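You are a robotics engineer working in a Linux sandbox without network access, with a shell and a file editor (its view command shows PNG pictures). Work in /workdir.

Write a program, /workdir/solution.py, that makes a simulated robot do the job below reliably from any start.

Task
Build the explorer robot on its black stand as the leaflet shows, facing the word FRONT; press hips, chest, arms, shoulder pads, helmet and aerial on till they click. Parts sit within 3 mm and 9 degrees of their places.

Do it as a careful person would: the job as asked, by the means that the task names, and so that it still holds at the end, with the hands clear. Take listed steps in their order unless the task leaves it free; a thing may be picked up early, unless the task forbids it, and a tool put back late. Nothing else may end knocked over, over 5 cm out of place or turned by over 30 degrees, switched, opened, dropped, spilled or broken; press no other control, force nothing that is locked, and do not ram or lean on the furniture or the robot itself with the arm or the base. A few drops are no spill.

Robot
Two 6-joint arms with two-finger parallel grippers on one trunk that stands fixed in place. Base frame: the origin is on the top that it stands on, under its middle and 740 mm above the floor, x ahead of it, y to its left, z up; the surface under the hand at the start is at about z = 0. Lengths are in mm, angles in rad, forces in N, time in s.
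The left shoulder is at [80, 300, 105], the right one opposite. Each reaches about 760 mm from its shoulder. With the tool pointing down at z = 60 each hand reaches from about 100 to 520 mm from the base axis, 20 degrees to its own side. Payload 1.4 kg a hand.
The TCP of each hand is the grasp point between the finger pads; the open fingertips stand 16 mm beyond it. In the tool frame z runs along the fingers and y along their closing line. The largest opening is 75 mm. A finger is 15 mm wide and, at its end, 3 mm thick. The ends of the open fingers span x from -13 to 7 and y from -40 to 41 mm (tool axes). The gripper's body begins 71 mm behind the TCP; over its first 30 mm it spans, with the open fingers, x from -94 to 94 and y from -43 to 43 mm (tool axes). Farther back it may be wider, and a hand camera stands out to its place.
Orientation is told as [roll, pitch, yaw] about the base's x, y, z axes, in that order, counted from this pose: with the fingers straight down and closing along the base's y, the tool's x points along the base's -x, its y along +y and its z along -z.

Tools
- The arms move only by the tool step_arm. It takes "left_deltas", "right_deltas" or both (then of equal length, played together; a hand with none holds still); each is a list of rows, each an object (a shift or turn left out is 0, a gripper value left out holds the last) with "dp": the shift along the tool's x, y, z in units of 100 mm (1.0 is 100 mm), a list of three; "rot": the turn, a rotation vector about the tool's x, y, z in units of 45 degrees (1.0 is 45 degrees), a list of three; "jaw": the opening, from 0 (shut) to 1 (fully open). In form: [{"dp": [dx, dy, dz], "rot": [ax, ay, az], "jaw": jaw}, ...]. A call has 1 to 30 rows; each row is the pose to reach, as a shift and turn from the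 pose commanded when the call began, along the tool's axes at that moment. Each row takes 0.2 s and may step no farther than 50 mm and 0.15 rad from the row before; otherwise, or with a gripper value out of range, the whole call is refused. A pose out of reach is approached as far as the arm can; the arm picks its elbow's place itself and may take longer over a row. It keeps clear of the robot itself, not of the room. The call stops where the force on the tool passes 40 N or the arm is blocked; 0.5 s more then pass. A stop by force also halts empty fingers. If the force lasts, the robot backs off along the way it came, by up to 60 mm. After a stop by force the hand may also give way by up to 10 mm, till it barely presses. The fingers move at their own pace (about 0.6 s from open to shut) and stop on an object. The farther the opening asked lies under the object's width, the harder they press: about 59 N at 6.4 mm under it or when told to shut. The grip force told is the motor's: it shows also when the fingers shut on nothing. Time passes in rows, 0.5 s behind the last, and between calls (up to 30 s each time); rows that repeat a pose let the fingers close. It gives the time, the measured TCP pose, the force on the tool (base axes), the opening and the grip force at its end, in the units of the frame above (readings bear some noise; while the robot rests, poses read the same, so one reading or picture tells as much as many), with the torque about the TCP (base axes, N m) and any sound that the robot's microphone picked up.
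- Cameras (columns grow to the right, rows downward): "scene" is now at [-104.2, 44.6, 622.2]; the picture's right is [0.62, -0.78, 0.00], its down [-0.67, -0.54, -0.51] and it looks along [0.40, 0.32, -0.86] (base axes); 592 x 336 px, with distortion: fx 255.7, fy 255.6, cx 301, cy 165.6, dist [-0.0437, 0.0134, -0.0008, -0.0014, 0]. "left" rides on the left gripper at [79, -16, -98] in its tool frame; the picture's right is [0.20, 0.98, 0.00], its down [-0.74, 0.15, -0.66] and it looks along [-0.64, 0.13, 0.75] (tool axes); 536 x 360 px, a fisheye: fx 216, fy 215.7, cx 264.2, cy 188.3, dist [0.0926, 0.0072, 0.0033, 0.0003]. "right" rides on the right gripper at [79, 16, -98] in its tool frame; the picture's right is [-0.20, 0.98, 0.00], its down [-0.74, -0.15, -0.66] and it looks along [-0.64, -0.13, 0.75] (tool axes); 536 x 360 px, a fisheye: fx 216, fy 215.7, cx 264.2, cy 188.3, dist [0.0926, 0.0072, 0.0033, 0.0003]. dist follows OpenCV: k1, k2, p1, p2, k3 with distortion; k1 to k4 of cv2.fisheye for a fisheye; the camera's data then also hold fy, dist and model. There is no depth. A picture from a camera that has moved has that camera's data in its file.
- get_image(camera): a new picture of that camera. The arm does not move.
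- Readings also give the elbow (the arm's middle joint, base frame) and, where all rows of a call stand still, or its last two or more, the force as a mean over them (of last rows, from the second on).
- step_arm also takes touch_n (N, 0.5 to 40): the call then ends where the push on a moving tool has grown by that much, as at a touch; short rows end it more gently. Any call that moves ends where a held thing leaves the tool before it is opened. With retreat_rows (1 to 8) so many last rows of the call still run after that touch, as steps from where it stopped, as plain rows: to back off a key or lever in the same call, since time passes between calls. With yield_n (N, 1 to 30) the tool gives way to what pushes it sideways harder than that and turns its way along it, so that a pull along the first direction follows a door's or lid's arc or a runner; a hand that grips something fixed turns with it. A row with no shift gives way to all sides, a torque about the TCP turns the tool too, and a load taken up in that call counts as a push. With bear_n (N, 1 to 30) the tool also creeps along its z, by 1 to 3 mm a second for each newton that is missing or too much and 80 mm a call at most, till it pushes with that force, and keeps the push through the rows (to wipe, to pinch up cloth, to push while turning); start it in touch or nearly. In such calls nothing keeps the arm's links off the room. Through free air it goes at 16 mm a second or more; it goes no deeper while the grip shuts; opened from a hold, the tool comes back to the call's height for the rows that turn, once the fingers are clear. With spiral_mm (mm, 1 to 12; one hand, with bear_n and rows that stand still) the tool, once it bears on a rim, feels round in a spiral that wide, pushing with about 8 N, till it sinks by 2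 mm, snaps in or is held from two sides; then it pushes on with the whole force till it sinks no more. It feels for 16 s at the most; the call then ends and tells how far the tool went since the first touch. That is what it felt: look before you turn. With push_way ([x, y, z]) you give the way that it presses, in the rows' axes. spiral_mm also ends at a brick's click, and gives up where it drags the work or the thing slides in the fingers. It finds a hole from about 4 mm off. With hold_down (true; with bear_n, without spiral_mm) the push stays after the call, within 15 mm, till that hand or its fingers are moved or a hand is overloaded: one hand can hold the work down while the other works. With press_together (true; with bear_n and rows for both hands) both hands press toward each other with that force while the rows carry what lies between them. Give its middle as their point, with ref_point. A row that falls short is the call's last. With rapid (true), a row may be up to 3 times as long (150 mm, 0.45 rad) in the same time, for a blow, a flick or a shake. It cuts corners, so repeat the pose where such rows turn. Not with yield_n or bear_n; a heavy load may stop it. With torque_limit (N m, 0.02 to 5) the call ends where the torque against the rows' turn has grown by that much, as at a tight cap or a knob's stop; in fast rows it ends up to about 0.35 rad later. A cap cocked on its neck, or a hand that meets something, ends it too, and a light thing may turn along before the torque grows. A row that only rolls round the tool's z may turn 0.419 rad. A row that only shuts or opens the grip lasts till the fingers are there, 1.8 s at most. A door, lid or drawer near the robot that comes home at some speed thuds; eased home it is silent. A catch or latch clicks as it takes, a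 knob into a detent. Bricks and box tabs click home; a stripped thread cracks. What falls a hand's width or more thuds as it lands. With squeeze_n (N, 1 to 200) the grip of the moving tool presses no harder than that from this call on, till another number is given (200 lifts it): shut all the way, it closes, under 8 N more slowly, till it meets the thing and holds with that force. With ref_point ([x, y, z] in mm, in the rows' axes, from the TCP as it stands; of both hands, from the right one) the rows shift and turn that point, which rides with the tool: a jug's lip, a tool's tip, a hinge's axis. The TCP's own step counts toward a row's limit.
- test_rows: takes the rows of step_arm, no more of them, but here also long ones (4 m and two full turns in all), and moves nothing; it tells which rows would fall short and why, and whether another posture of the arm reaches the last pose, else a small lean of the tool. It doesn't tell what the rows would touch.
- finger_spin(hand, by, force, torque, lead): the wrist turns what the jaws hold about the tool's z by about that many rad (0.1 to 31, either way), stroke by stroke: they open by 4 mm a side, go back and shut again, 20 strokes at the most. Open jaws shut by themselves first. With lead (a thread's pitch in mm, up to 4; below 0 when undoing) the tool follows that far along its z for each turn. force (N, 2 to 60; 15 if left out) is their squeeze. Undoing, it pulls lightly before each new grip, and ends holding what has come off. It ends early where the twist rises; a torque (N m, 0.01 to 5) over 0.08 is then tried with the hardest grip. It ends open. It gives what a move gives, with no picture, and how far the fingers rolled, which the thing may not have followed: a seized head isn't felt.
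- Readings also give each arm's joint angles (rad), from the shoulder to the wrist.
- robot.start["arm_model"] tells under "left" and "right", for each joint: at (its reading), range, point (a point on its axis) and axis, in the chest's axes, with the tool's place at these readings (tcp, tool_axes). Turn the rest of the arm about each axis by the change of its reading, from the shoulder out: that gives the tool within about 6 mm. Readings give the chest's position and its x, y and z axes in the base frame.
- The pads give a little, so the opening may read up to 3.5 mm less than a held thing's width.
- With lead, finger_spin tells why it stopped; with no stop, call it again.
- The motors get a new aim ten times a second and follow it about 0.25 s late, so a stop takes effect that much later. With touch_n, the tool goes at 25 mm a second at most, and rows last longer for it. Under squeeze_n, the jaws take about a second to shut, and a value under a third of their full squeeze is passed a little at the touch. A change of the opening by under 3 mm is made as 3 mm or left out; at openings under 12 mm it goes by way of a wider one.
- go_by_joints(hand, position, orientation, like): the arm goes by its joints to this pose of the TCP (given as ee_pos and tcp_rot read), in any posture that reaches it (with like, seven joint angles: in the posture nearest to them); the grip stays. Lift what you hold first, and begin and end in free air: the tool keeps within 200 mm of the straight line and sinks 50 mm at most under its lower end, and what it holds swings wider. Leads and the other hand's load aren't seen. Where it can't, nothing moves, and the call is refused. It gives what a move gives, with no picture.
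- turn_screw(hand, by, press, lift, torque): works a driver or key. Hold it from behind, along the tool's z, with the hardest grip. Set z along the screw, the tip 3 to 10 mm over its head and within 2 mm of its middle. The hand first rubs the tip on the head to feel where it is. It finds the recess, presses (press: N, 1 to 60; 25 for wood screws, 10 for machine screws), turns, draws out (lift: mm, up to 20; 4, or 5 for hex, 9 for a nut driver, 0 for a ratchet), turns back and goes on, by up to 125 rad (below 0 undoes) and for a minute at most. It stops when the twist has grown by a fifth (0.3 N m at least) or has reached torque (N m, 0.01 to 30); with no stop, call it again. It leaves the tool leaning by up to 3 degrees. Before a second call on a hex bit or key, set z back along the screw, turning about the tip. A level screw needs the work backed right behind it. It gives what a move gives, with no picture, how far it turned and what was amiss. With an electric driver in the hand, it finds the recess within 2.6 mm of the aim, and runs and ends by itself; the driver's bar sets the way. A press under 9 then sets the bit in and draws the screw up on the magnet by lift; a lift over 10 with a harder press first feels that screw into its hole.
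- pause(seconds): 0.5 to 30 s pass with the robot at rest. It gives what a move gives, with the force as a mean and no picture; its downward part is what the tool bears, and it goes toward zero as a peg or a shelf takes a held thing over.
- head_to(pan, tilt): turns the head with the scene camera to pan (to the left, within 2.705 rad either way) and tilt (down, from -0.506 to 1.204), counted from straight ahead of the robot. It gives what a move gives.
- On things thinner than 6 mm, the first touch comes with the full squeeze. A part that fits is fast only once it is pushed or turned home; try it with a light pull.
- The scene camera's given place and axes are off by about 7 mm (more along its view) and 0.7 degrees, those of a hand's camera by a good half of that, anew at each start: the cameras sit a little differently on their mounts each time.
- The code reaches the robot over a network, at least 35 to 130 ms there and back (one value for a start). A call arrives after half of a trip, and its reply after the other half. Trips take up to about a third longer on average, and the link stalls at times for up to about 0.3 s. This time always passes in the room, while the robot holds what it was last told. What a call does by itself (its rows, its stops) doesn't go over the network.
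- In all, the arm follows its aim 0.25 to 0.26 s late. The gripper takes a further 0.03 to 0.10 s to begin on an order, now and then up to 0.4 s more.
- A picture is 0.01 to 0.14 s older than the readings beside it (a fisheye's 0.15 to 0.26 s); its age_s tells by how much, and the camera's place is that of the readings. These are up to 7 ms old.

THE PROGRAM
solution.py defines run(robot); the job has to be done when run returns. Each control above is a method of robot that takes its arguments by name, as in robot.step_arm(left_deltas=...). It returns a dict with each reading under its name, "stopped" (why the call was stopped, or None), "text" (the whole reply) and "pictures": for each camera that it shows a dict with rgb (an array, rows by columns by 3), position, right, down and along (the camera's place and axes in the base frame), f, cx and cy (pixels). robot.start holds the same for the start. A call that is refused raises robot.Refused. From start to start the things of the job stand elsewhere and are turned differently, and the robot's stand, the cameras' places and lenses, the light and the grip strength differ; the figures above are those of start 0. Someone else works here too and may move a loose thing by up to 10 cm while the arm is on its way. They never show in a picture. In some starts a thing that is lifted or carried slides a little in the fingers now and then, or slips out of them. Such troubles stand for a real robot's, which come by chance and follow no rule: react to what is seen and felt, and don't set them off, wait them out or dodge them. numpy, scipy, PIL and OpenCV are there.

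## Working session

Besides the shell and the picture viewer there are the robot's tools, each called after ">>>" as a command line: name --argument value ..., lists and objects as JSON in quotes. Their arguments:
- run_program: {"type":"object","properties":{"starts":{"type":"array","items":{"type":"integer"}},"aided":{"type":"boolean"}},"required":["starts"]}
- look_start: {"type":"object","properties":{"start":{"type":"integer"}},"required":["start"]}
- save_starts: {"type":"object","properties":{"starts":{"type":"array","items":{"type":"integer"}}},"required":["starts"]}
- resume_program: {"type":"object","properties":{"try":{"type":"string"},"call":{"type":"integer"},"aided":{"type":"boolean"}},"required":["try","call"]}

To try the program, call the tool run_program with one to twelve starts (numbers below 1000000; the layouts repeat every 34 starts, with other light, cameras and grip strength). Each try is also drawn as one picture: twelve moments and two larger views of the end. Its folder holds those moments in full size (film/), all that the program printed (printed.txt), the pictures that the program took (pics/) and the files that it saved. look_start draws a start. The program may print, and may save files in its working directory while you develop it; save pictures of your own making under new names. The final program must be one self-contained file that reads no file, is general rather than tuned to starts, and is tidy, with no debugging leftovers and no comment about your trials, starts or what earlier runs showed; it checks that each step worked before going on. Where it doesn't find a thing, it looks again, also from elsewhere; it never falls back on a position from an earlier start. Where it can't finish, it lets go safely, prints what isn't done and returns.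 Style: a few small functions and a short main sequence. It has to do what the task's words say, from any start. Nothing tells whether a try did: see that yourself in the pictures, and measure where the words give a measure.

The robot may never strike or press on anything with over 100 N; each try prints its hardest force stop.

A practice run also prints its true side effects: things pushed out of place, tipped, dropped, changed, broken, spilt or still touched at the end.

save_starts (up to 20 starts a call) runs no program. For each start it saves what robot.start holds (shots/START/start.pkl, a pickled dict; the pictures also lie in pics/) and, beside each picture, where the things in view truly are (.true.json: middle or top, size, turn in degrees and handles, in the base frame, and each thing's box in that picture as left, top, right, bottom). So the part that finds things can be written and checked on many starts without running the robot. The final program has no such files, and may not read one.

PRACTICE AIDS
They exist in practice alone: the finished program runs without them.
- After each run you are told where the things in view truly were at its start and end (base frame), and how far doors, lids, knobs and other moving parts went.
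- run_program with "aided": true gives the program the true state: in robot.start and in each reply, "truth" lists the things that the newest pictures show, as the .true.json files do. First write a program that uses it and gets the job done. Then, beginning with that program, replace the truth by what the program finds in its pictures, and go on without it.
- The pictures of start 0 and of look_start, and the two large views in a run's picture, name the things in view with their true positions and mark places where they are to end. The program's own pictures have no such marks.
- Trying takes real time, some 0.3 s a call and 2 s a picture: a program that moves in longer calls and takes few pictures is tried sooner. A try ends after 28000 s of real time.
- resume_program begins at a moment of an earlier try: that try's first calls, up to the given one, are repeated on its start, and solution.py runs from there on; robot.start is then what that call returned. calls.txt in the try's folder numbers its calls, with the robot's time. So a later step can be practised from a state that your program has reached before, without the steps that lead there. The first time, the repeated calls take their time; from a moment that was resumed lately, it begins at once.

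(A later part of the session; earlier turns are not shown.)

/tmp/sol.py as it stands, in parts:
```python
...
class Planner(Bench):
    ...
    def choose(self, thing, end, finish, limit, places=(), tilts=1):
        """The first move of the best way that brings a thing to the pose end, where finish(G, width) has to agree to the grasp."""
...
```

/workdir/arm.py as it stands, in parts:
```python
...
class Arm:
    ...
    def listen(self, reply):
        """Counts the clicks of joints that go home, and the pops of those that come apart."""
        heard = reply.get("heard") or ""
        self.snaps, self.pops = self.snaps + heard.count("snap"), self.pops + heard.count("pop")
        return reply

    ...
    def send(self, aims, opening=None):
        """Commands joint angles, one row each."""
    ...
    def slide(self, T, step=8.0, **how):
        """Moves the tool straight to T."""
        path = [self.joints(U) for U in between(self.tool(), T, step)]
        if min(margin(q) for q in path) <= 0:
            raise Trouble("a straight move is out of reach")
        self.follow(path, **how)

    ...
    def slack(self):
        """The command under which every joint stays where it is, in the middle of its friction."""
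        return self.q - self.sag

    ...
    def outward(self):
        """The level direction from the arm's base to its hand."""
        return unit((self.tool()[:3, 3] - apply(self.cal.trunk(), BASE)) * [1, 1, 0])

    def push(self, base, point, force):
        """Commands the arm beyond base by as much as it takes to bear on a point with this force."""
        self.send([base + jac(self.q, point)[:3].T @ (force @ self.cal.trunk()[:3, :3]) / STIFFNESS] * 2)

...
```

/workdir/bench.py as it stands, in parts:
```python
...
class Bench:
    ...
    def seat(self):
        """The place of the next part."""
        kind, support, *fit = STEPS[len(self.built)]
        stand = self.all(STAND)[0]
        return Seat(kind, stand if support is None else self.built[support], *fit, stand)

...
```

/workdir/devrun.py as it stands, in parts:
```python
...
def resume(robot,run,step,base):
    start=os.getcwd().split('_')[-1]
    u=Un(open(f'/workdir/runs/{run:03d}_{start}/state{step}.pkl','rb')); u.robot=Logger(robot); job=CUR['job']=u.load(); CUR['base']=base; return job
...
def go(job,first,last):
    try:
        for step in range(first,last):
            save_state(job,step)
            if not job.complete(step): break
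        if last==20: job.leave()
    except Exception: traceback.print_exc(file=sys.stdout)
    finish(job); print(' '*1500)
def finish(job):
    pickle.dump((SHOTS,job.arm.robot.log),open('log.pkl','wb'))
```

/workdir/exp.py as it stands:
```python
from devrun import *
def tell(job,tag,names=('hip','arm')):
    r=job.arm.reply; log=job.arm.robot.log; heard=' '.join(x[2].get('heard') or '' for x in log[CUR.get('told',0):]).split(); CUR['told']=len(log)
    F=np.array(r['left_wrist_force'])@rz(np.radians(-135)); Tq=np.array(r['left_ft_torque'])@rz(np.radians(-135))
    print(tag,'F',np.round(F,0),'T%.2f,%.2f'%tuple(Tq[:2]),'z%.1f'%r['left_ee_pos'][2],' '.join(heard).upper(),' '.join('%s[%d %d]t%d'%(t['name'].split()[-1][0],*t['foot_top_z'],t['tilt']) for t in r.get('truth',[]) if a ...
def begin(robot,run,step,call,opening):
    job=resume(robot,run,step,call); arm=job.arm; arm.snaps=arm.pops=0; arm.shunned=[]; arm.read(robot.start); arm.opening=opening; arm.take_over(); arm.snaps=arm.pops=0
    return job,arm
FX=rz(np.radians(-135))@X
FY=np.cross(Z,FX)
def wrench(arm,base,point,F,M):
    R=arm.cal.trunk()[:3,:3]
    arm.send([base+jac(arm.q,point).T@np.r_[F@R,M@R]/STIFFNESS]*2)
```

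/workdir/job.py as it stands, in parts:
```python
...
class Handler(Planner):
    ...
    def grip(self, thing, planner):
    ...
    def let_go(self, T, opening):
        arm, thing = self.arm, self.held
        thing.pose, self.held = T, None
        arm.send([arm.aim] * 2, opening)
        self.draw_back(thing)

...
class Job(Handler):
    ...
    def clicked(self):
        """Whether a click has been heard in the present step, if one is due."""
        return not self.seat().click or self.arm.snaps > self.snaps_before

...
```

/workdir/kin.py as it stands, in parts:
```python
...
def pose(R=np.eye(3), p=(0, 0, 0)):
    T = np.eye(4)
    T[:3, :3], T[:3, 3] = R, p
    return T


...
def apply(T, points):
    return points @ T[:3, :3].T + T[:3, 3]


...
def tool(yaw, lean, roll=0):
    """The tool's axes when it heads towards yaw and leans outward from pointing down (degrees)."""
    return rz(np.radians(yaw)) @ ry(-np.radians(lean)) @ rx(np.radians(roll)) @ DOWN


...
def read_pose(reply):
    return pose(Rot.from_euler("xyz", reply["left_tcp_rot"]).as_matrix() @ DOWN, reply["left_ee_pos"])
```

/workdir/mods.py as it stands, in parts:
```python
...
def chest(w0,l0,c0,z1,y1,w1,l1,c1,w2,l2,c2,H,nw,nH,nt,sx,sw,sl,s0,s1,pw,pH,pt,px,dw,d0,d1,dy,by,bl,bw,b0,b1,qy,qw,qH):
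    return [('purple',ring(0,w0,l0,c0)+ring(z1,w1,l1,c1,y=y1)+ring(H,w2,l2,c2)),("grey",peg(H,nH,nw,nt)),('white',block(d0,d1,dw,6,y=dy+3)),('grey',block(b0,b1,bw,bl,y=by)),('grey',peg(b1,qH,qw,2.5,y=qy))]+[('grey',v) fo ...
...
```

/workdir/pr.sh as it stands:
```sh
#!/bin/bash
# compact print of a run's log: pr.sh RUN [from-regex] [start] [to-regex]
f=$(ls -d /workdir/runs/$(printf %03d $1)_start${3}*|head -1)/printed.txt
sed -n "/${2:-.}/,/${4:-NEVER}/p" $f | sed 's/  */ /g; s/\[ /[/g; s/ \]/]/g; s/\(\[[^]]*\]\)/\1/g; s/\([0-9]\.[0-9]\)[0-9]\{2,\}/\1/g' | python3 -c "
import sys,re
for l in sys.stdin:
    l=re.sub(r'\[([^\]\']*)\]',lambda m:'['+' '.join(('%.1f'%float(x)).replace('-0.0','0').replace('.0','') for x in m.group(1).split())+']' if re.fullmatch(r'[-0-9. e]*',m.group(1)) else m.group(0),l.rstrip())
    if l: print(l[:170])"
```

```bash
cd /workdir; cat > solution.py <<'E'
import sys; sys.path.insert(0,'/workdir')
from exp import *
NAMES=('hip','chest','arm')
def trial(job,base,point,tag,loads):
    arm=job.arm; p0,s0=arm.pops,arm.snaps
    for F,M in loads:
        wrench(arm,base,point,F,M*1e3)
        if arm.pops>p0: break
    tell(job,tag+' cmd F%s M%s'%((F@rz(np.radians(-135))).round(),(M@rz(np.radians(-135))).round(2)),())
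    if arm.pops>p0:
        arm.reply={**arm.reply,'truth':arm.listen(arm.robot.get_image(camera='left'))['truth']}; tell(job,'     at',NAMES)
    wrench(arm,base,point,F*.3,M*300); arm.send([base]*2)
    if arm.pops>p0:
        tell(job,'     released',())
        if arm.snaps-s0<arm.pops-p0:
            w=arm.opening; arm.jaw(w+14); tell(job,'     opened',()); arm.jaw(w); arm.send([base]*2)
        if arm.snaps-s0<arm.pops-p0:
            for f in (4,8,11):
                wrench(arm,base,point,f*Z,(.039*f)*FY*1e3); tell(job,'     pull %d'%f,())
            arm.send([base]*2); tell(job,'     back',())
        if arm.snaps-s0<arm.pops-p0:
            for f in (20,30,40,48):
                wrench(arm,base,point,-f*Z-12*FX,-.3*FY*1e3)
                if arm.snaps-s0>=arm.pops-p0: break
            tell(job,'     push %d'%f,()); wrench(arm,base,point,-7*Z-5*FX,0*Z); arm.send([base]*2)
def press(self,seat):
    arm=self.arm; aside=np.sign(seat.offset[0]); base,point=arm.slack(),apply(self.in_hand,seat.kind.mouth); out=arm.outward()
    for force in (10,14,17,20,22,24,26,29,32,36):
        inward=-min(.45*force,10.5)*aside*FX+.17*force*out
        arm.push(base,point,inward-force*Z); tell(self,'press %d'%force,())
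        if self.clicked(): break
    arm.push(base,point,.5*inward-7*Z); arm.send([base]*2); tell(self,'eased',())
    w=arm.opening; arm.jaw(w+14); arm.jaw(w); base=arm.slack(); tell(self,'regripped',())
    ramp=range(14,51,3)
    for k in (10,14,5,0):
        trial(self,base,point,'in %d'%k,[(-f*Z-min(k,.45*f)*aside*FX+.17*f*out,0*Z) for f in ramp])
    for name,ax in ('+y',FY),('-y',-FY),('+x',FX),('-x',-FX):
        trial(self,base,point,'moment '+name,[(-6*Z,m*ax) for m in np.arange(.2,1.7,.15)])
    for k in (5,-5):
        trial(self,base,point,'back %d'%k,[(-f*Z-min(10,.45*f)*aside*FX+.17*f*out+min(1,f/25)*k*FY,0*Z) for f in ramp])
    print('snaps',arm.snaps,'pops',arm.pops)
def run(robot):
    Job.press=press
    job=resume(robot,40,10,413); go(job,10,11)
E
```

```text
(no output)
```

>>> resume_program --try "040_start10" --call 413 --aided true

```text
start 10: the program ran to its end; ended at 1148 s after 191 calls; force stops 0; side effects: none; picture: runs/041_start10/film.png
truly, at the start (base frame, mm): purple boot middle [463.0, 385.0, 8.0], turned -104.0 degrees; white shin middle [558.0, 214.0, 22.0], turned -97.0 degrees; grey thigh middle [545.0, 279.0, 18.0], turned -134.0 degrees; purple boot middle [226.0, 237.0, 8.0], turned -130.0 degrees; white shin middle [361.0, 167.0, 22.0], turned -129.0 degrees; grey thigh middle [408.0, 135.0, 18.0], turned -137.0 degrees; black waist middle [519.0, 322.0, 8.0], turned -152.0 degrees; blue air tank middle [387.0, 39.0, 23.0], turned -118.0 degrees; blue air tank middle [323.0, 84.0, 23.0], turned -155.0 degrees; grey backpack middle [248.0, 100.0, 11.0], turned -148.0 degrees; flag middle [236.0, -78.0, 47.0], turned -135.0 degrees; yellow lantern middle [202.0, -21.0, 33.0], turned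 -135.0 degrees; white hip block middle [377.0, 434.0, 25.0], turned -153.0 degrees; purple chest middle [632.0, 370.0, 29.0], turned -119.0 degrees; white arm middle [613.0, 484.0, 38.0], turned -145.0 degrees; white arm middle [102.0, 107.0, 38.0], turned -140.0 degrees
truly, at the end (base frame, mm): purple boot middle [441.0, 268.0, 24.0], turned -135.0 degrees; white shin middle [416.0, 234.0, 54.0], turned -135.0 degrees; grey thigh middle [417.0, 232.0, 94.0], turned -135.0 degrees; purple boot middle [412.0, 238.0, 24.0], turned -135.0 degrees; white shin middle [446.0, 263.0, 54.0], turned -135.0 degrees; grey thigh middle [446.0, 262.0, 94.0], turned -136.0 degrees; black waist middle [432.0, 247.0, 142.0], turned -135.0 degrees; blue air tank middle [387.0, 39.0, 23.0], turned -118.0 degrees; blue air tank middle [323.0, 84.0, 23.0], turned -155.0 degrees; grey backpack middle [248.0, 100.0, 11.0], turned -148.0 degrees; flag middle [236.0, -78.0, 47.0], turned -135.0 degrees; yellow lantern middle [202.0, -21.0, 33.0], turned -135.0 degrees; white hip block middle [430.0, 248.0, 139.0], turned -135.0 degrees; purple chest middle [440.0, 239.0, 179.0], turned -136.0 degrees; white arm middle [451.0, 297.0, 155.0], turned -134.0 degrees; white arm middle [381.0, 227.0, 155.0], turned -134.0 degrees
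8  
     pull 8 F [ 2. -0. -4.] T-0.02,-0.39 z186.4  
     pull 11 F [ 2. -2. -5.] T-0.06,-0.47 z187.8  
     back F [-1. -0. -0.] T-0.00,-0.07 z185.9  
     push 48 F [ 6. -1. 35.] T0.00,0.81 z167.3  
in 14 cmd F[-18.   7. -50.] M[0. 0. 0.] F [13. -5. 37.] T-0.34,0.57 z167.4  
in 5 cmd F[ -9.   7. -50.] M[0. 0. 0.] F [ 7. -5. 36.] T-0.30,0.77 z167.2  
in 0 cmd F[ -4.   7. -50.] M[0. 0. 0.] F [ 3. -5. 36.] T-0.28,0.81 z166.5  
moment +y cmd F[ 0.  0. -6.] M[-0.    1.55  0.  ] F [2. 1. 0.] T0.04,-0.55 z178.2  
moment -y cmd F[ 0.  0. -6.] M[ 0.   -1.55  0.  ] F [-3.  2.  8.] T-0.02,0.39 z177.2  
moment +x cmd F[ 0.  0. -6.] M[1.55 0.   0.  ] F [ 1. -4.  5.] T-0.42,-0.01 z178.3  
moment -x cmd F[ 0.  0. -6.] M[-1.55 -0.    0.  ] F [-2.  5.  3.] T0.47,-0.05 z177.5  
back 5 cmd F[-14.  12. -50.] M[0. 0. 0.] F [10. -9. 38.] T-0.42,0.71 z167.4  
back -5 cmd F[-14.   2. -50.] M[0. 0. 0.] F [11. -2. 37.] T-0.07,0.78 z167.3  
snaps 4 pops 1
  mounted 0.37 [ 0.03 -0.33  1.87  0.14  0.13  1.91]
```

```bash
cd /workdir; ./pr.sh 41 "down" "" "in 14"
```

```text
 down [-1 -1.5 0.7] [0.6 -0.6 1.3] rot [0.1 0.1 0.5]
press 10 F [4 -1 7] T-0.03,0.17 z182.3
press 14 F [5 0 10] T-0.04,0.30 z181.8
press 17 F [6 -1 13] T-0.04,0.31 z181.4
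press 20 F [8 -2 15] T-0.07,0.38 z181.0
press 22 F [8 -1 16] T-0.04,0.41 z180.5
press 24 F [10 -3 18] T-0.06,0.38 z180.2
press 26 F [9 -3 19] T-0.04,0.47 z178.6
press 29 F [8 -4 22] T-0.06,0.48 z176.8
press 32 F [9 -4 22] T-0.05,0.52 z175.5
press 36 F [9 -4 26] T-0.17,0.68 z173.2 SNAP
eased F [-1 0 -1] T-0.01,-0.14 z182.0
regripped F [-1 2 0] T-0.18,0.01 z181.9
in 10 cmd F[-12 4 -26] M[0 0 0] F [9 -2 22] T-0.23,0.42 z177.9 POP
 at F [9 -2 22] T-0.23,0.42 z177.9 b[112 162]t0 c[148 206]t0 a[116 191]t0 a[115 191]t0
 released F [0 0 2] T-0.01,-0.04 z181.4
 opened F [0 -1 -1] T0.01,-0.01 z181.3
 pull 4 F [0 0 -2] T0.01,-0.15 z181.8
 pull 8 F [2 0 -4] T-0.02,-0.39 z186.4
 pull 11 F [2 -2 -5] T-0.06,-0.47 z187.8
 back F [-1 0 0] T-0.00,-0.07 z185.9
 push 48 F [6 -1 35] T0.00,0.81 z167.3
in 14 cmd F[-18 7 -50] M[0 0 0] F [13 -5 37] T-0.34,0.57 z167.4
```

```bash
cd /workdir; cat > solution.py <<'E'
import sys; sys.path.insert(0,'/workdir')
from exp import *
RF=rz(np.radians(-135))
def load(job):
    r=job.arm.reply; F=-np.array(r['left_wrist_force']); M=-np.array(r['left_ft_torque'])+np.cross((job.tcp-[430,249,118])/1e3,F)
    return 'F[%.0f %.0f %.0f] M[%.2f %.2f %.2f]'%(*F@RF,*M@RF)
def truth(job):
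    r=job.arm.listen(job.arm.robot.get_image(camera='left'))
    return ' '.join('%s%d'%(t['name'].split()[-1][0],t['foot_top_z'][0]) for t in r['truth'] if any(k in t['name'] for k in ('hip','chest','stand')))
def trial(job,point,tag,loads):
    arm=job.arm; p0,s0=arm.pops,arm.snaps; base=arm.slack(); last=''
    for F,M in loads:
        wrench(arm,base,point,F+.12*F[2]*-arm.outward(),M*1e3)
        if arm.pops>p0: break
        last=load(job)
    print(tag,last,('POP%d '%(arm.pops-p0)+load(job))*(arm.pops>p0),end=' ')
    wrench(arm,base,point,F*.3,M*300); arm.send([base]*2)
    w=arm.opening; arm.jaw(w+12); arm.slide(job.home); arm.jaw(w); base=arm.slack()
    print('resnap',arm.snaps-s0,end=' ')
    if arm.snaps-s0<arm.pops-p0:
        wrench(arm,base,point,13*Z,0*Z); print('lift',load(job)[:12],truth(job),end=' ')
        for f in (0,12,30,38,44,50):
            wrench(arm,base,point,-f*Z+.12*f*arm.outward(),0*Z)
            if arm.snaps-s0>=arm.pops-p0: break
        print('push',f,arm.snaps-s0,end=' '); arm.send([base]*2)
        arm.jaw(w+12); arm.slide(job.home); arm.jaw(w)
    print()
def run(robot):
    job=resume(robot,40,10,413); arm=job.arm; arm.shunned=[]; chest=job.all(CHEST)[0]
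    try:
        job.grip(chest,lambda: job.choose(chest,chest.pose,lambda G,w:(0,0) if w==38 else None,50))
        job.home=arm.tool(); job.tcp=read_pose(arm.reply)[:3,3]; job.tcp=apply(pose(RF,(431,247,148)),inv(job.in_hand)[:3,3]); point=apply(job.in_hand,np.array([0,0,30.]))
        print(job.tcp)
        ms=np.arange(.4,3.5,.3); FZ=Z
        for name,ax in ('+y',FY),('-y',-FY),('+x',FX),('-x',-FX):
            trial(job,point,'M'+name,[(-14*Z,m*ax) for m in ms])
        trial(job,point,'Fz',[(-f*Z,0*Z) for f in range(20,51,6)])
        for name,ax in ('+x',FX),('-x',-FX),('+y',FY),('-y',-FY):
            trial(job,point,'F'+name,[(-32*Z+f*ax,0*Z) for f in range(0,19,3)])
        for name,ax in ('+z',Z),('-z',-Z):
            trial(job,point,'M'+name,[(-30*Z,m*ax) for m in ms[:6]])
        trial(job,point,'Fz30 M+y',[(-30*Z,m*FY) for m in ms])
        trial(job,point,'Fz30 Fx-12 M+y',[(-30*Z-12*FX,m*FY) for m in ms])
    except Exception: traceback.print_exc(file=sys.stdout)
    finish(job); print(' '*1500)
E
```

```text
(no output)
```

>>> resume_program --try "040_start10" --call 413 --aided true

```text
start 10: the program ran to its end; ended at 995 s after 77 calls; force stops 1, the hardest at 40 N; side effects: fig chest is still touched; picture: runs/042_start10/film.png
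truly, at the start (base frame, mm): purple boot middle [463.0, 385.0, 8.0], turned -104.0 degrees; white shin middle [558.0, 214.0, 22.0], turned -97.0 degrees; grey thigh middle [545.0, 279.0, 18.0], turned -134.0 degrees; purple boot middle [226.0, 237.0, 8.0], turned -130.0 degrees; white shin middle [361.0, 167.0, 22.0], turned -129.0 degrees; grey thigh middle [408.0, 135.0, 18.0], turned -137.0 degrees; black waist middle [519.0, 322.0, 8.0], turned -152.0 degrees; blue air tank middle [387.0, 39.0, 23.0], turned -118.0 degrees; blue air tank middle [323.0, 84.0, 23.0], turned -155.0 degrees; grey backpack middle [248.0, 100.0, 11.0], turned -148.0 degrees; flag middle [236.0, -78.0, 47.0], turned -135.0 degrees; yellow lantern middle [202.0, -21.0, 33.0], turned -135.0 degrees; white hip block middle [377.0, 434.0, 25.0], turned -153.0 degrees; purple chest middle [632.0, 370.0, 29.0], turned -119.0 degrees; white arm middle [613.0, 484.0, 38.0], turned -145.0 degrees; white arm middle [102.0, 107.0, 38.0], turned -140.0 degrees
truly, at the end (base frame, mm): purple boot middle [441.0, 267.0, 24.0], turned -134.0 degrees; white shin middle [416.0, 232.0, 54.0], turned -134.0 degrees; grey thigh middle [417.0, 231.0, 94.0], turned -134.0 degrees; purple boot middle [412.0, 236.0, 24.0], turned -134.0 degrees; white shin middle [445.0, 262.0, 54.0], turned -134.0 degrees; grey thigh middle [447.0, 261.0, 94.0], turned -134.0 degrees; black waist middle [432.0, 246.0, 140.0], turned -134.0 degrees; blue air tank middle [387.0, 39.0, 23.0], turned -118.0 degrees; blue air tank middle [323.0, 84.0, 23.0], turned -155.0 degrees; grey backpack middle [248.0, 100.0, 11.0], turned -148.0 degrees; flag middle [236.0, -78.0, 47.0], turned -135.0 degrees; yellow lantern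 middle [202.0, -21.0, 33.0], turned -135.0 degrees; white hip block middle [430.0, 248.0, 137.0], turned -134.0 degrees; purple chest middle [440.0, 238.0, 178.0], turned -135.0 degrees; white arm middle [451.0, 296.0, 154.0], turned -133.0 degrees; white arm middle [102.0, 107.0, 38.0], turned -140.0 degrees
 ]
[423.23 242.3  184.77]
M+y F[-8 3 -4] M[-0.49 0.06 0.24]  resnap 0 
M-y F[8 -2 -19] M[0.59 0.15 -0.24]  resnap 0 
M+x F[-2 8 -10] M[0.63 -0.18 0.34]  resnap 0 
M-x F[2 -6 -14] M[-1.02 0.56 -0.71]  resnap 0 
Fz F[-1 3 -40] M[-0.22 0.05 -0.06]  Traceback (most recent call last):
  File "solution.py", line 37, in run
    trial(job,point,'Fz',[(-f*Z,0*Z) for f in range(20,51,6)])
    ~~~~~^^^^^^^^^^^^^^^^^^^^^^^^^^^^^^^^^^^^^^^^^^^^^^^^^^^^^
  File "solution.py", line 17, in trial
    wrench(arm,base,point,F*.3,M*300); arm.send([base]*2)
    ~~~~~~^^^^^^^^^^^^^^^^^^^^^^^^^^^
  File "/workdir/exp.py", line 13, in wrench
    arm.send([base+jac(arm.q,point).T@np.r_[F@R,M@R]/STIFFNESS]*2)
    ~~~~~~~~^^^^^^^^^^^^^^^^^^^^^^^^^^^^^^^^^^^^^^^^^^^^^^^^^^^^^^
  File "/workdir/arm.py", line 81, in send
    raise Trouble(why)
arm.Trouble: stopped in row 1 (left hand): the force on the tool passed its limit at 40 N (the readings are from after the stop); the commanded pose is now the measured one
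```

```bash
cd /workdir; cat runs/042*/printed.txt | sed 's/  */ /g' | cut -c1-200
```

```text
 plan 1.5735229 w 38 lean 36.0
 seen chest 0.18 [ 0.45 0.26 0.05 0.11 -0.11 -0.28]
 gripped -1.1 share 0.31 in hand [-3.29 -0.27 2.72 -0.13 -0.18 -0.7 ]
[423.23 242.3 184.77]
M+y F[-8 3 -4] M[-0.49 0.06 0.24] resnap 0 
M-y F[8 -2 -19] M[0.59 0.15 -0.24] resnap 0 
M+x F[-2 8 -10] M[0.63 -0.18 0.34] resnap 0 
M-x F[2 -6 -14] M[-1.02 0.56 -0.71] resnap 0 
Fz F[-1 3 -40] M[-0.22 0.05 -0.06] Traceback (most recent call last):
 File "solution.py", line 37, in run
 trial(job,point,'Fz',[(-f*Z,0*Z) for f in range(20,51,6)])
 ~~~~~^^^^^^^^^^^^^^^^^^^^^^^^^^^^^^^^^^^^^^^^^^^^^^^^^^^^^
 File "solution.py", line 17, in trial
 wrench(arm,base,point,F*.3,M*300); arm.send([base]*2)
 ~~~~~~^^^^^^^^^^^^^^^^^^^^^^^^^^^
 File "/workdir/exp.py", line 13, in wrench
 arm.send([base+jac(arm.q,point).T@np.r_[F@R,M@R]/STIFFNESS]*2)
 ~~~~~~~~^^^^^^^^^^^^^^^^^^^^^^^^^^^^^^^^^^^^^^^^^^^^^^^^^^^^^^
 File "/workdir/arm.py", line 81, in send
 raise Trouble(why)
arm.Trouble: stopped in row 1 (left hand): the force on the tool passed its limit at 40 N (the readings are from after the stop); the commanded pose is now the measured one
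 
```

```bash
cd /workdir; cat > solution.py <<'E'
import sys; sys.path.insert(0,'/workdir')
from exp import *
import job as J
RF=rz(np.radians(-135))
def load(job):
    r=job.arm.reply; F=-np.array(r['left_wrist_force']); M=-np.array(r['left_ft_torque'])+np.cross((job.tcp-[430,249,118])/1e3,F)
    return 'F[%.0f %.0f %.0f] M[%.2f %.2f %.2f]'%(*F@RF,*M@RF)
def truth(job):
    r=job.arm.listen(job.arm.robot.get_image(camera='left'))
    return ' '.join('%s%d'%(t['name'].split()[-1][0],t['foot_top_z'][0]) for t in r['truth'] if any(k in t['name'] for k in ('hip','chest','stand')))
def take(job,x):
    arm=job.arm; chest=job.all(CHEST)[0]
    if job.held: job.let_go(chest.pose,arm.width+12)
    job.stale=False
    job.grip(chest,lambda: job.choose(chest,chest.pose,lambda G,w:(0,0) if (w==7.1 and G[0,3]*x>0 if x else w==9.6) else None,50))
    chest.pose[2,3]=148.5
    job.tcp=apply(pose(RF,(431,247,148)),inv(job.in_hand)[:3,3]); job.point=apply(job.in_hand,np.array([x,0,50.])); job.x=x
def trial(job,x,tag,loads):
    if not job.held or job.x!=x: take(job,x)
    arm=job.arm; p0,s0=arm.pops,arm.snaps; base=arm.slack(); last=''
    for F in loads:
        wrench(arm,base,job.point,F+.12*F[2]*-arm.outward(),0*Z)
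        if arm.pops>p0 or arm.reply['left_wrist_force'][2]>32: break
        last=load(job)
    print(x,tag,last,('POP%d '%(arm.pops-p0)+load(job))*(arm.pops>p0),end=' ')
    wrench(arm,base,job.point,F*.3,0*Z); arm.send([base]*2)
    job.let_go(job.held.pose,arm.width+12)
    print('resnap',arm.snaps-s0,end=' ')
    if arm.snaps-s0<arm.pops-p0:
        take(job,0); base=arm.slack()
        wrench(arm,base,job.point,13*Z,0*Z); print('lift',load(job)[:12],truth(job),end=' ')
        for f in (0,12,24,30,38,42):
            wrench(arm,base,job.point,-f*Z+.12*f*arm.outward(),0*Z)
            if arm.snaps-s0>=arm.pops-p0: break
        print('push',f,arm.snaps-s0,end=' '); arm.send([base]*2)
    print()
def run(robot):
    CHEST.grips=CHEST.grips+[((s*39,0,49),Y,7.1,0) for s in (-1,1)]; J.note=lambda *a:None
    job=resume(robot,40,10,413); arm=job.arm; arm.shunned=[]
    try:
        ramp=range(10,47,3)
        for k in (0,.3,.6):
            for x in (39,-39): trial(job,x,'in %.1f'%k,[-f*Z-min(k*f,14)*np.sign(x)*FX for f in ramp])
        for k in (.25,-.25):
            for x in (39,-39): trial(job,x,'in .4 back %.1f'%k,[-f*Z-min(.4*f,14)*np.sign(x)*FX+k*f*FY for f in ramp])
    except Exception: traceback.print_exc(file=sys.stdout)
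    finish(job); print(' '*1500)
E
```

```text
(no output)
```

>>> resume_program --try "040_start10" --call 413 --aided true

```text
start 10: the program ran to its end; ended at 951 s after 26 calls; force stops 0; side effects: fig arm a is still touched; picture: runs/043_start10/film.png
truly, at the start (base frame, mm): purple boot middle [463.0, 385.0, 8.0], turned -104.0 degrees; white shin middle [558.0, 214.0, 22.0], turned -97.0 degrees; grey thigh middle [545.0, 279.0, 18.0], turned -134.0 degrees; purple boot middle [226.0, 237.0, 8.0], turned -130.0 degrees; white shin middle [361.0, 167.0, 22.0], turned -129.0 degrees; grey thigh middle [408.0, 135.0, 18.0], turned -137.0 degrees; black waist middle [519.0, 322.0, 8.0], turned -152.0 degrees; blue air tank middle [387.0, 39.0, 23.0], turned -118.0 degrees; blue air tank middle [323.0, 84.0, 23.0], turned -155.0 degrees; grey backpack middle [248.0, 100.0, 11.0], turned -148.0 degrees; flag middle [236.0, -78.0, 47.0], turned -135.0 degrees; yellow lantern middle [202.0, -21.0, 33.0], turned -135.0 degrees; white hip block middle [377.0, 434.0, 25.0], turned -153.0 degrees; purple chest middle [632.0, 370.0, 29.0], turned -119.0 degrees; white arm middle [613.0, 484.0, 38.0], turned -145.0 degrees; white arm middle [102.0, 107.0, 38.0], turned -140.0 degrees
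truly, at the end (base frame, mm): purple boot middle [440.0, 268.0, 24.0], turned -135.0 degrees; white shin middle [415.0, 234.0, 54.0], turned -135.0 degrees; grey thigh middle [416.0, 232.0, 94.0], turned -136.0 degrees; purple boot middle [411.0, 238.0, 24.0], turned -135.0 degrees; white shin middle [445.0, 263.0, 54.0], turned -135.0 degrees; blue air tank middle [387.0, 39.0, 23.0], turned -118.0 degrees; blue air tank middle [323.0, 84.0, 23.0], turned -155.0 degrees; grey backpack middle [248.0, 100.0, 11.0], turned -148.0 degrees; flag middle [236.0, -78.0, 47.0], turned -135.0 degrees; yellow lantern middle [202.0, -21.0, 33.0], turned -135.0 degrees; white hip block middle [430.0, 249.0, 137.0], turned -135.0 degrees; purple chest middle [439.0, 239.0, 178.0], turned -136.0 degrees; white arm middle [451.0, 297.0, 154.0], turned -134.0 degrees; white arm middle [102.0, 107.0, 38.0], turned -140.0 degrees; orange shoulder pad middle [213.0, 336.0, 8.0], turned -160.0 degrees; orange shoulder pad middle [189.0, 208.0, 8.0], turned -112.0 degrees
39 in 0.0 F[-1 5 -32] M[-0.55 0.87 0.14]  resnap 0 
Traceback (most recent call last):
  File "solution.py", line 43, in run
    for x in (39,-39): trial(job,x,'in %.1f'%k,[-f*Z-min(k*f,14)*np.sign(x)*FX for f in ramp])
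                       ~~~~~^^^^^^^^^^^^^^^^^^^^^^^^^^^^^^^^^^^^^^^^^^^^^^^^^^^^^^^^^^^^^^^^^^
  File "solution.py", line 19, in trial
    if not job.held or job.x!=x: take(job,x)
                                 ~~~~^^^^^^^
  File "solution.py", line 15, in take
    job.grip(chest,lambda: job.choose(chest,chest.pose,lambda G,w:(0,0) if (w==7.1 and G[0,3]*x>0 if x else w==9.6) else None,50))
    ~~~~~~~~^^^^^^^^^^^^^^^^^^^^^^^^^^^^^^^^^^^^^^^^^^^^^^^^^^^^^^^^^^^^^^^^^^^^^^^^^^^^^^^^^^^^^^^^^^^^^^^^^^^^^^^^^^^^^^^^^^^^^^
  File "/workdir/job.py", line 44, in grip
    raise Trouble(f"the grip on the {thing.kind.name} is wrong")
arm.Trouble: the grip on the chest is wrong
```

```bash
cd /workdir; cat runs/043*/printed.txt | sed 's/  */ /g' | cut -c1-200
```

```text
39 in 0.0 F[-1 5 -32] M[-0.55 0.87 0.14] resnap 0 
Traceback (most recent call last):
 File "solution.py", line 43, in run
 for x in (39,-39): trial(job,x,'in %.1f'%k,[-f*Z-min(k*f,14)*np.sign(x)*FX for f in ramp])
 ~~~~~^^^^^^^^^^^^^^^^^^^^^^^^^^^^^^^^^^^^^^^^^^^^^^^^^^^^^^^^^^^^^^^^^^
 File "solution.py", line 19, in trial
 if not job.held or job.x!=x: take(job,x)
 ~~~~^^^^^^^
 File "solution.py", line 15, in take
 job.grip(chest,lambda: job.choose(chest,chest.pose,lambda G,w:(0,0) if (w==7.1 and G[0,3]*x>0 if x else w==9.6) else None,50))
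 ~~~~~~~~^^^^^^^^^^^^^^^^^^^^^^^^^^^^^^^^^^^^^^^^^^^^^^^^^^^^^^^^^^^^^^^^^^^^^^^^^^^^^^^^^^^^^^^^^^^^^^^^^^^^^^^^^^^^^^^^^^^^^^
 File "/workdir/job.py", line 44, in grip
 raise Trouble(f"the grip on the {thing.kind.name} is wrong")
arm.Trouble: the grip on the chest is wrong
 
```

```bash
cd /workdir; ls; wc -l kin.py cam.py calib.py shapes.py fit.py parts.py scene.py arm.py plan.py bench.py planner.py job.py devrun.py
```

```text
__pycache__
arm.py
base.py
bench.py
bodypts.pkl
build.py
calib.py
cam.py
colours.pkl
dev.py
devrun.py
devsol.py
dry0.pkl
dry1.pkl
dry2.pkl
dry3.pkl
dry4.pkl
dry5.pkl
dry6.pkl
dry7.pkl
ed.py
exp.py
ffit.py
fit.py
g6.pkl
idx.py
job.py
job_021.py
job_old.py
kin.py
kin0.py
kin_old.py
lg.py
look.py
m_aerial.pkl
m_backpack.pkl
m_boot.pkl
m_chest.pkl
m_finger.pkl
m_flag.pkl
m_helmet.pkl
m_hip.pkl
m_lantern.pkl
m_larm.pkl
m_pad.pkl
m_rack.pkl
m_rarm.pkl
m_shin.pkl
m_stand.pkl
m_tank.pkl
m_thigh.pkl
m_waist.pkl
mfit.py
mods.py
mont.py
off.py
parts.py
pics
plan.py
planner.py
planner_old.py
posed_006_start1.pkl
posed_012_start0.pkl
posed_012_start2.pkl
pr.sh
runs
scene.py
shapes.py
shots
show.py
sm.sh
snd.py
solution.py
st.py
start0
sv0.pkl
sv1.pkl
sv2.pkl
sv3.pkl
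sv4.pkl
sv5.pkl
sv6.pkl
sv7.pkl
t1.py
t10.py
t11.py
t12.py
t13.py
t14.py
t15.py
t16.py
t2.py
t20.py
t21.py
t22.py
t23.py
t24.py
t25.py
t26.py
t27.py
t28.py
t29.py
t3.py
t30.py
t31.py
t32.py
t33.py
t34.py
t35.py
t36.py
t37.py
t38.py
t39.py
t4.py
t40.py
t41.py
t42.py
t43.py
t44.py
t45.py
t46.py
t47.py
t48.py
t49.py
t5.py
t50.py
t51.py
t52.py
t53.py
t54.py
t55.py
t56.py
t57.py
t58.py
t59.py
t6.py
t60.py
t7.py
t8.py
t9.py
util.py
v
why.py
zoom.py
zoom2.py
   140 kin.py
   109 cam.py
    89 calib.py
   106 shapes.py
   113 fit.py
   128 parts.py
   203 scene.py
   202 arm.py
   109 plan.py
   146 bench.py
   179 planner.py
   374 job.py
    66 devrun.py
  1964 total
```

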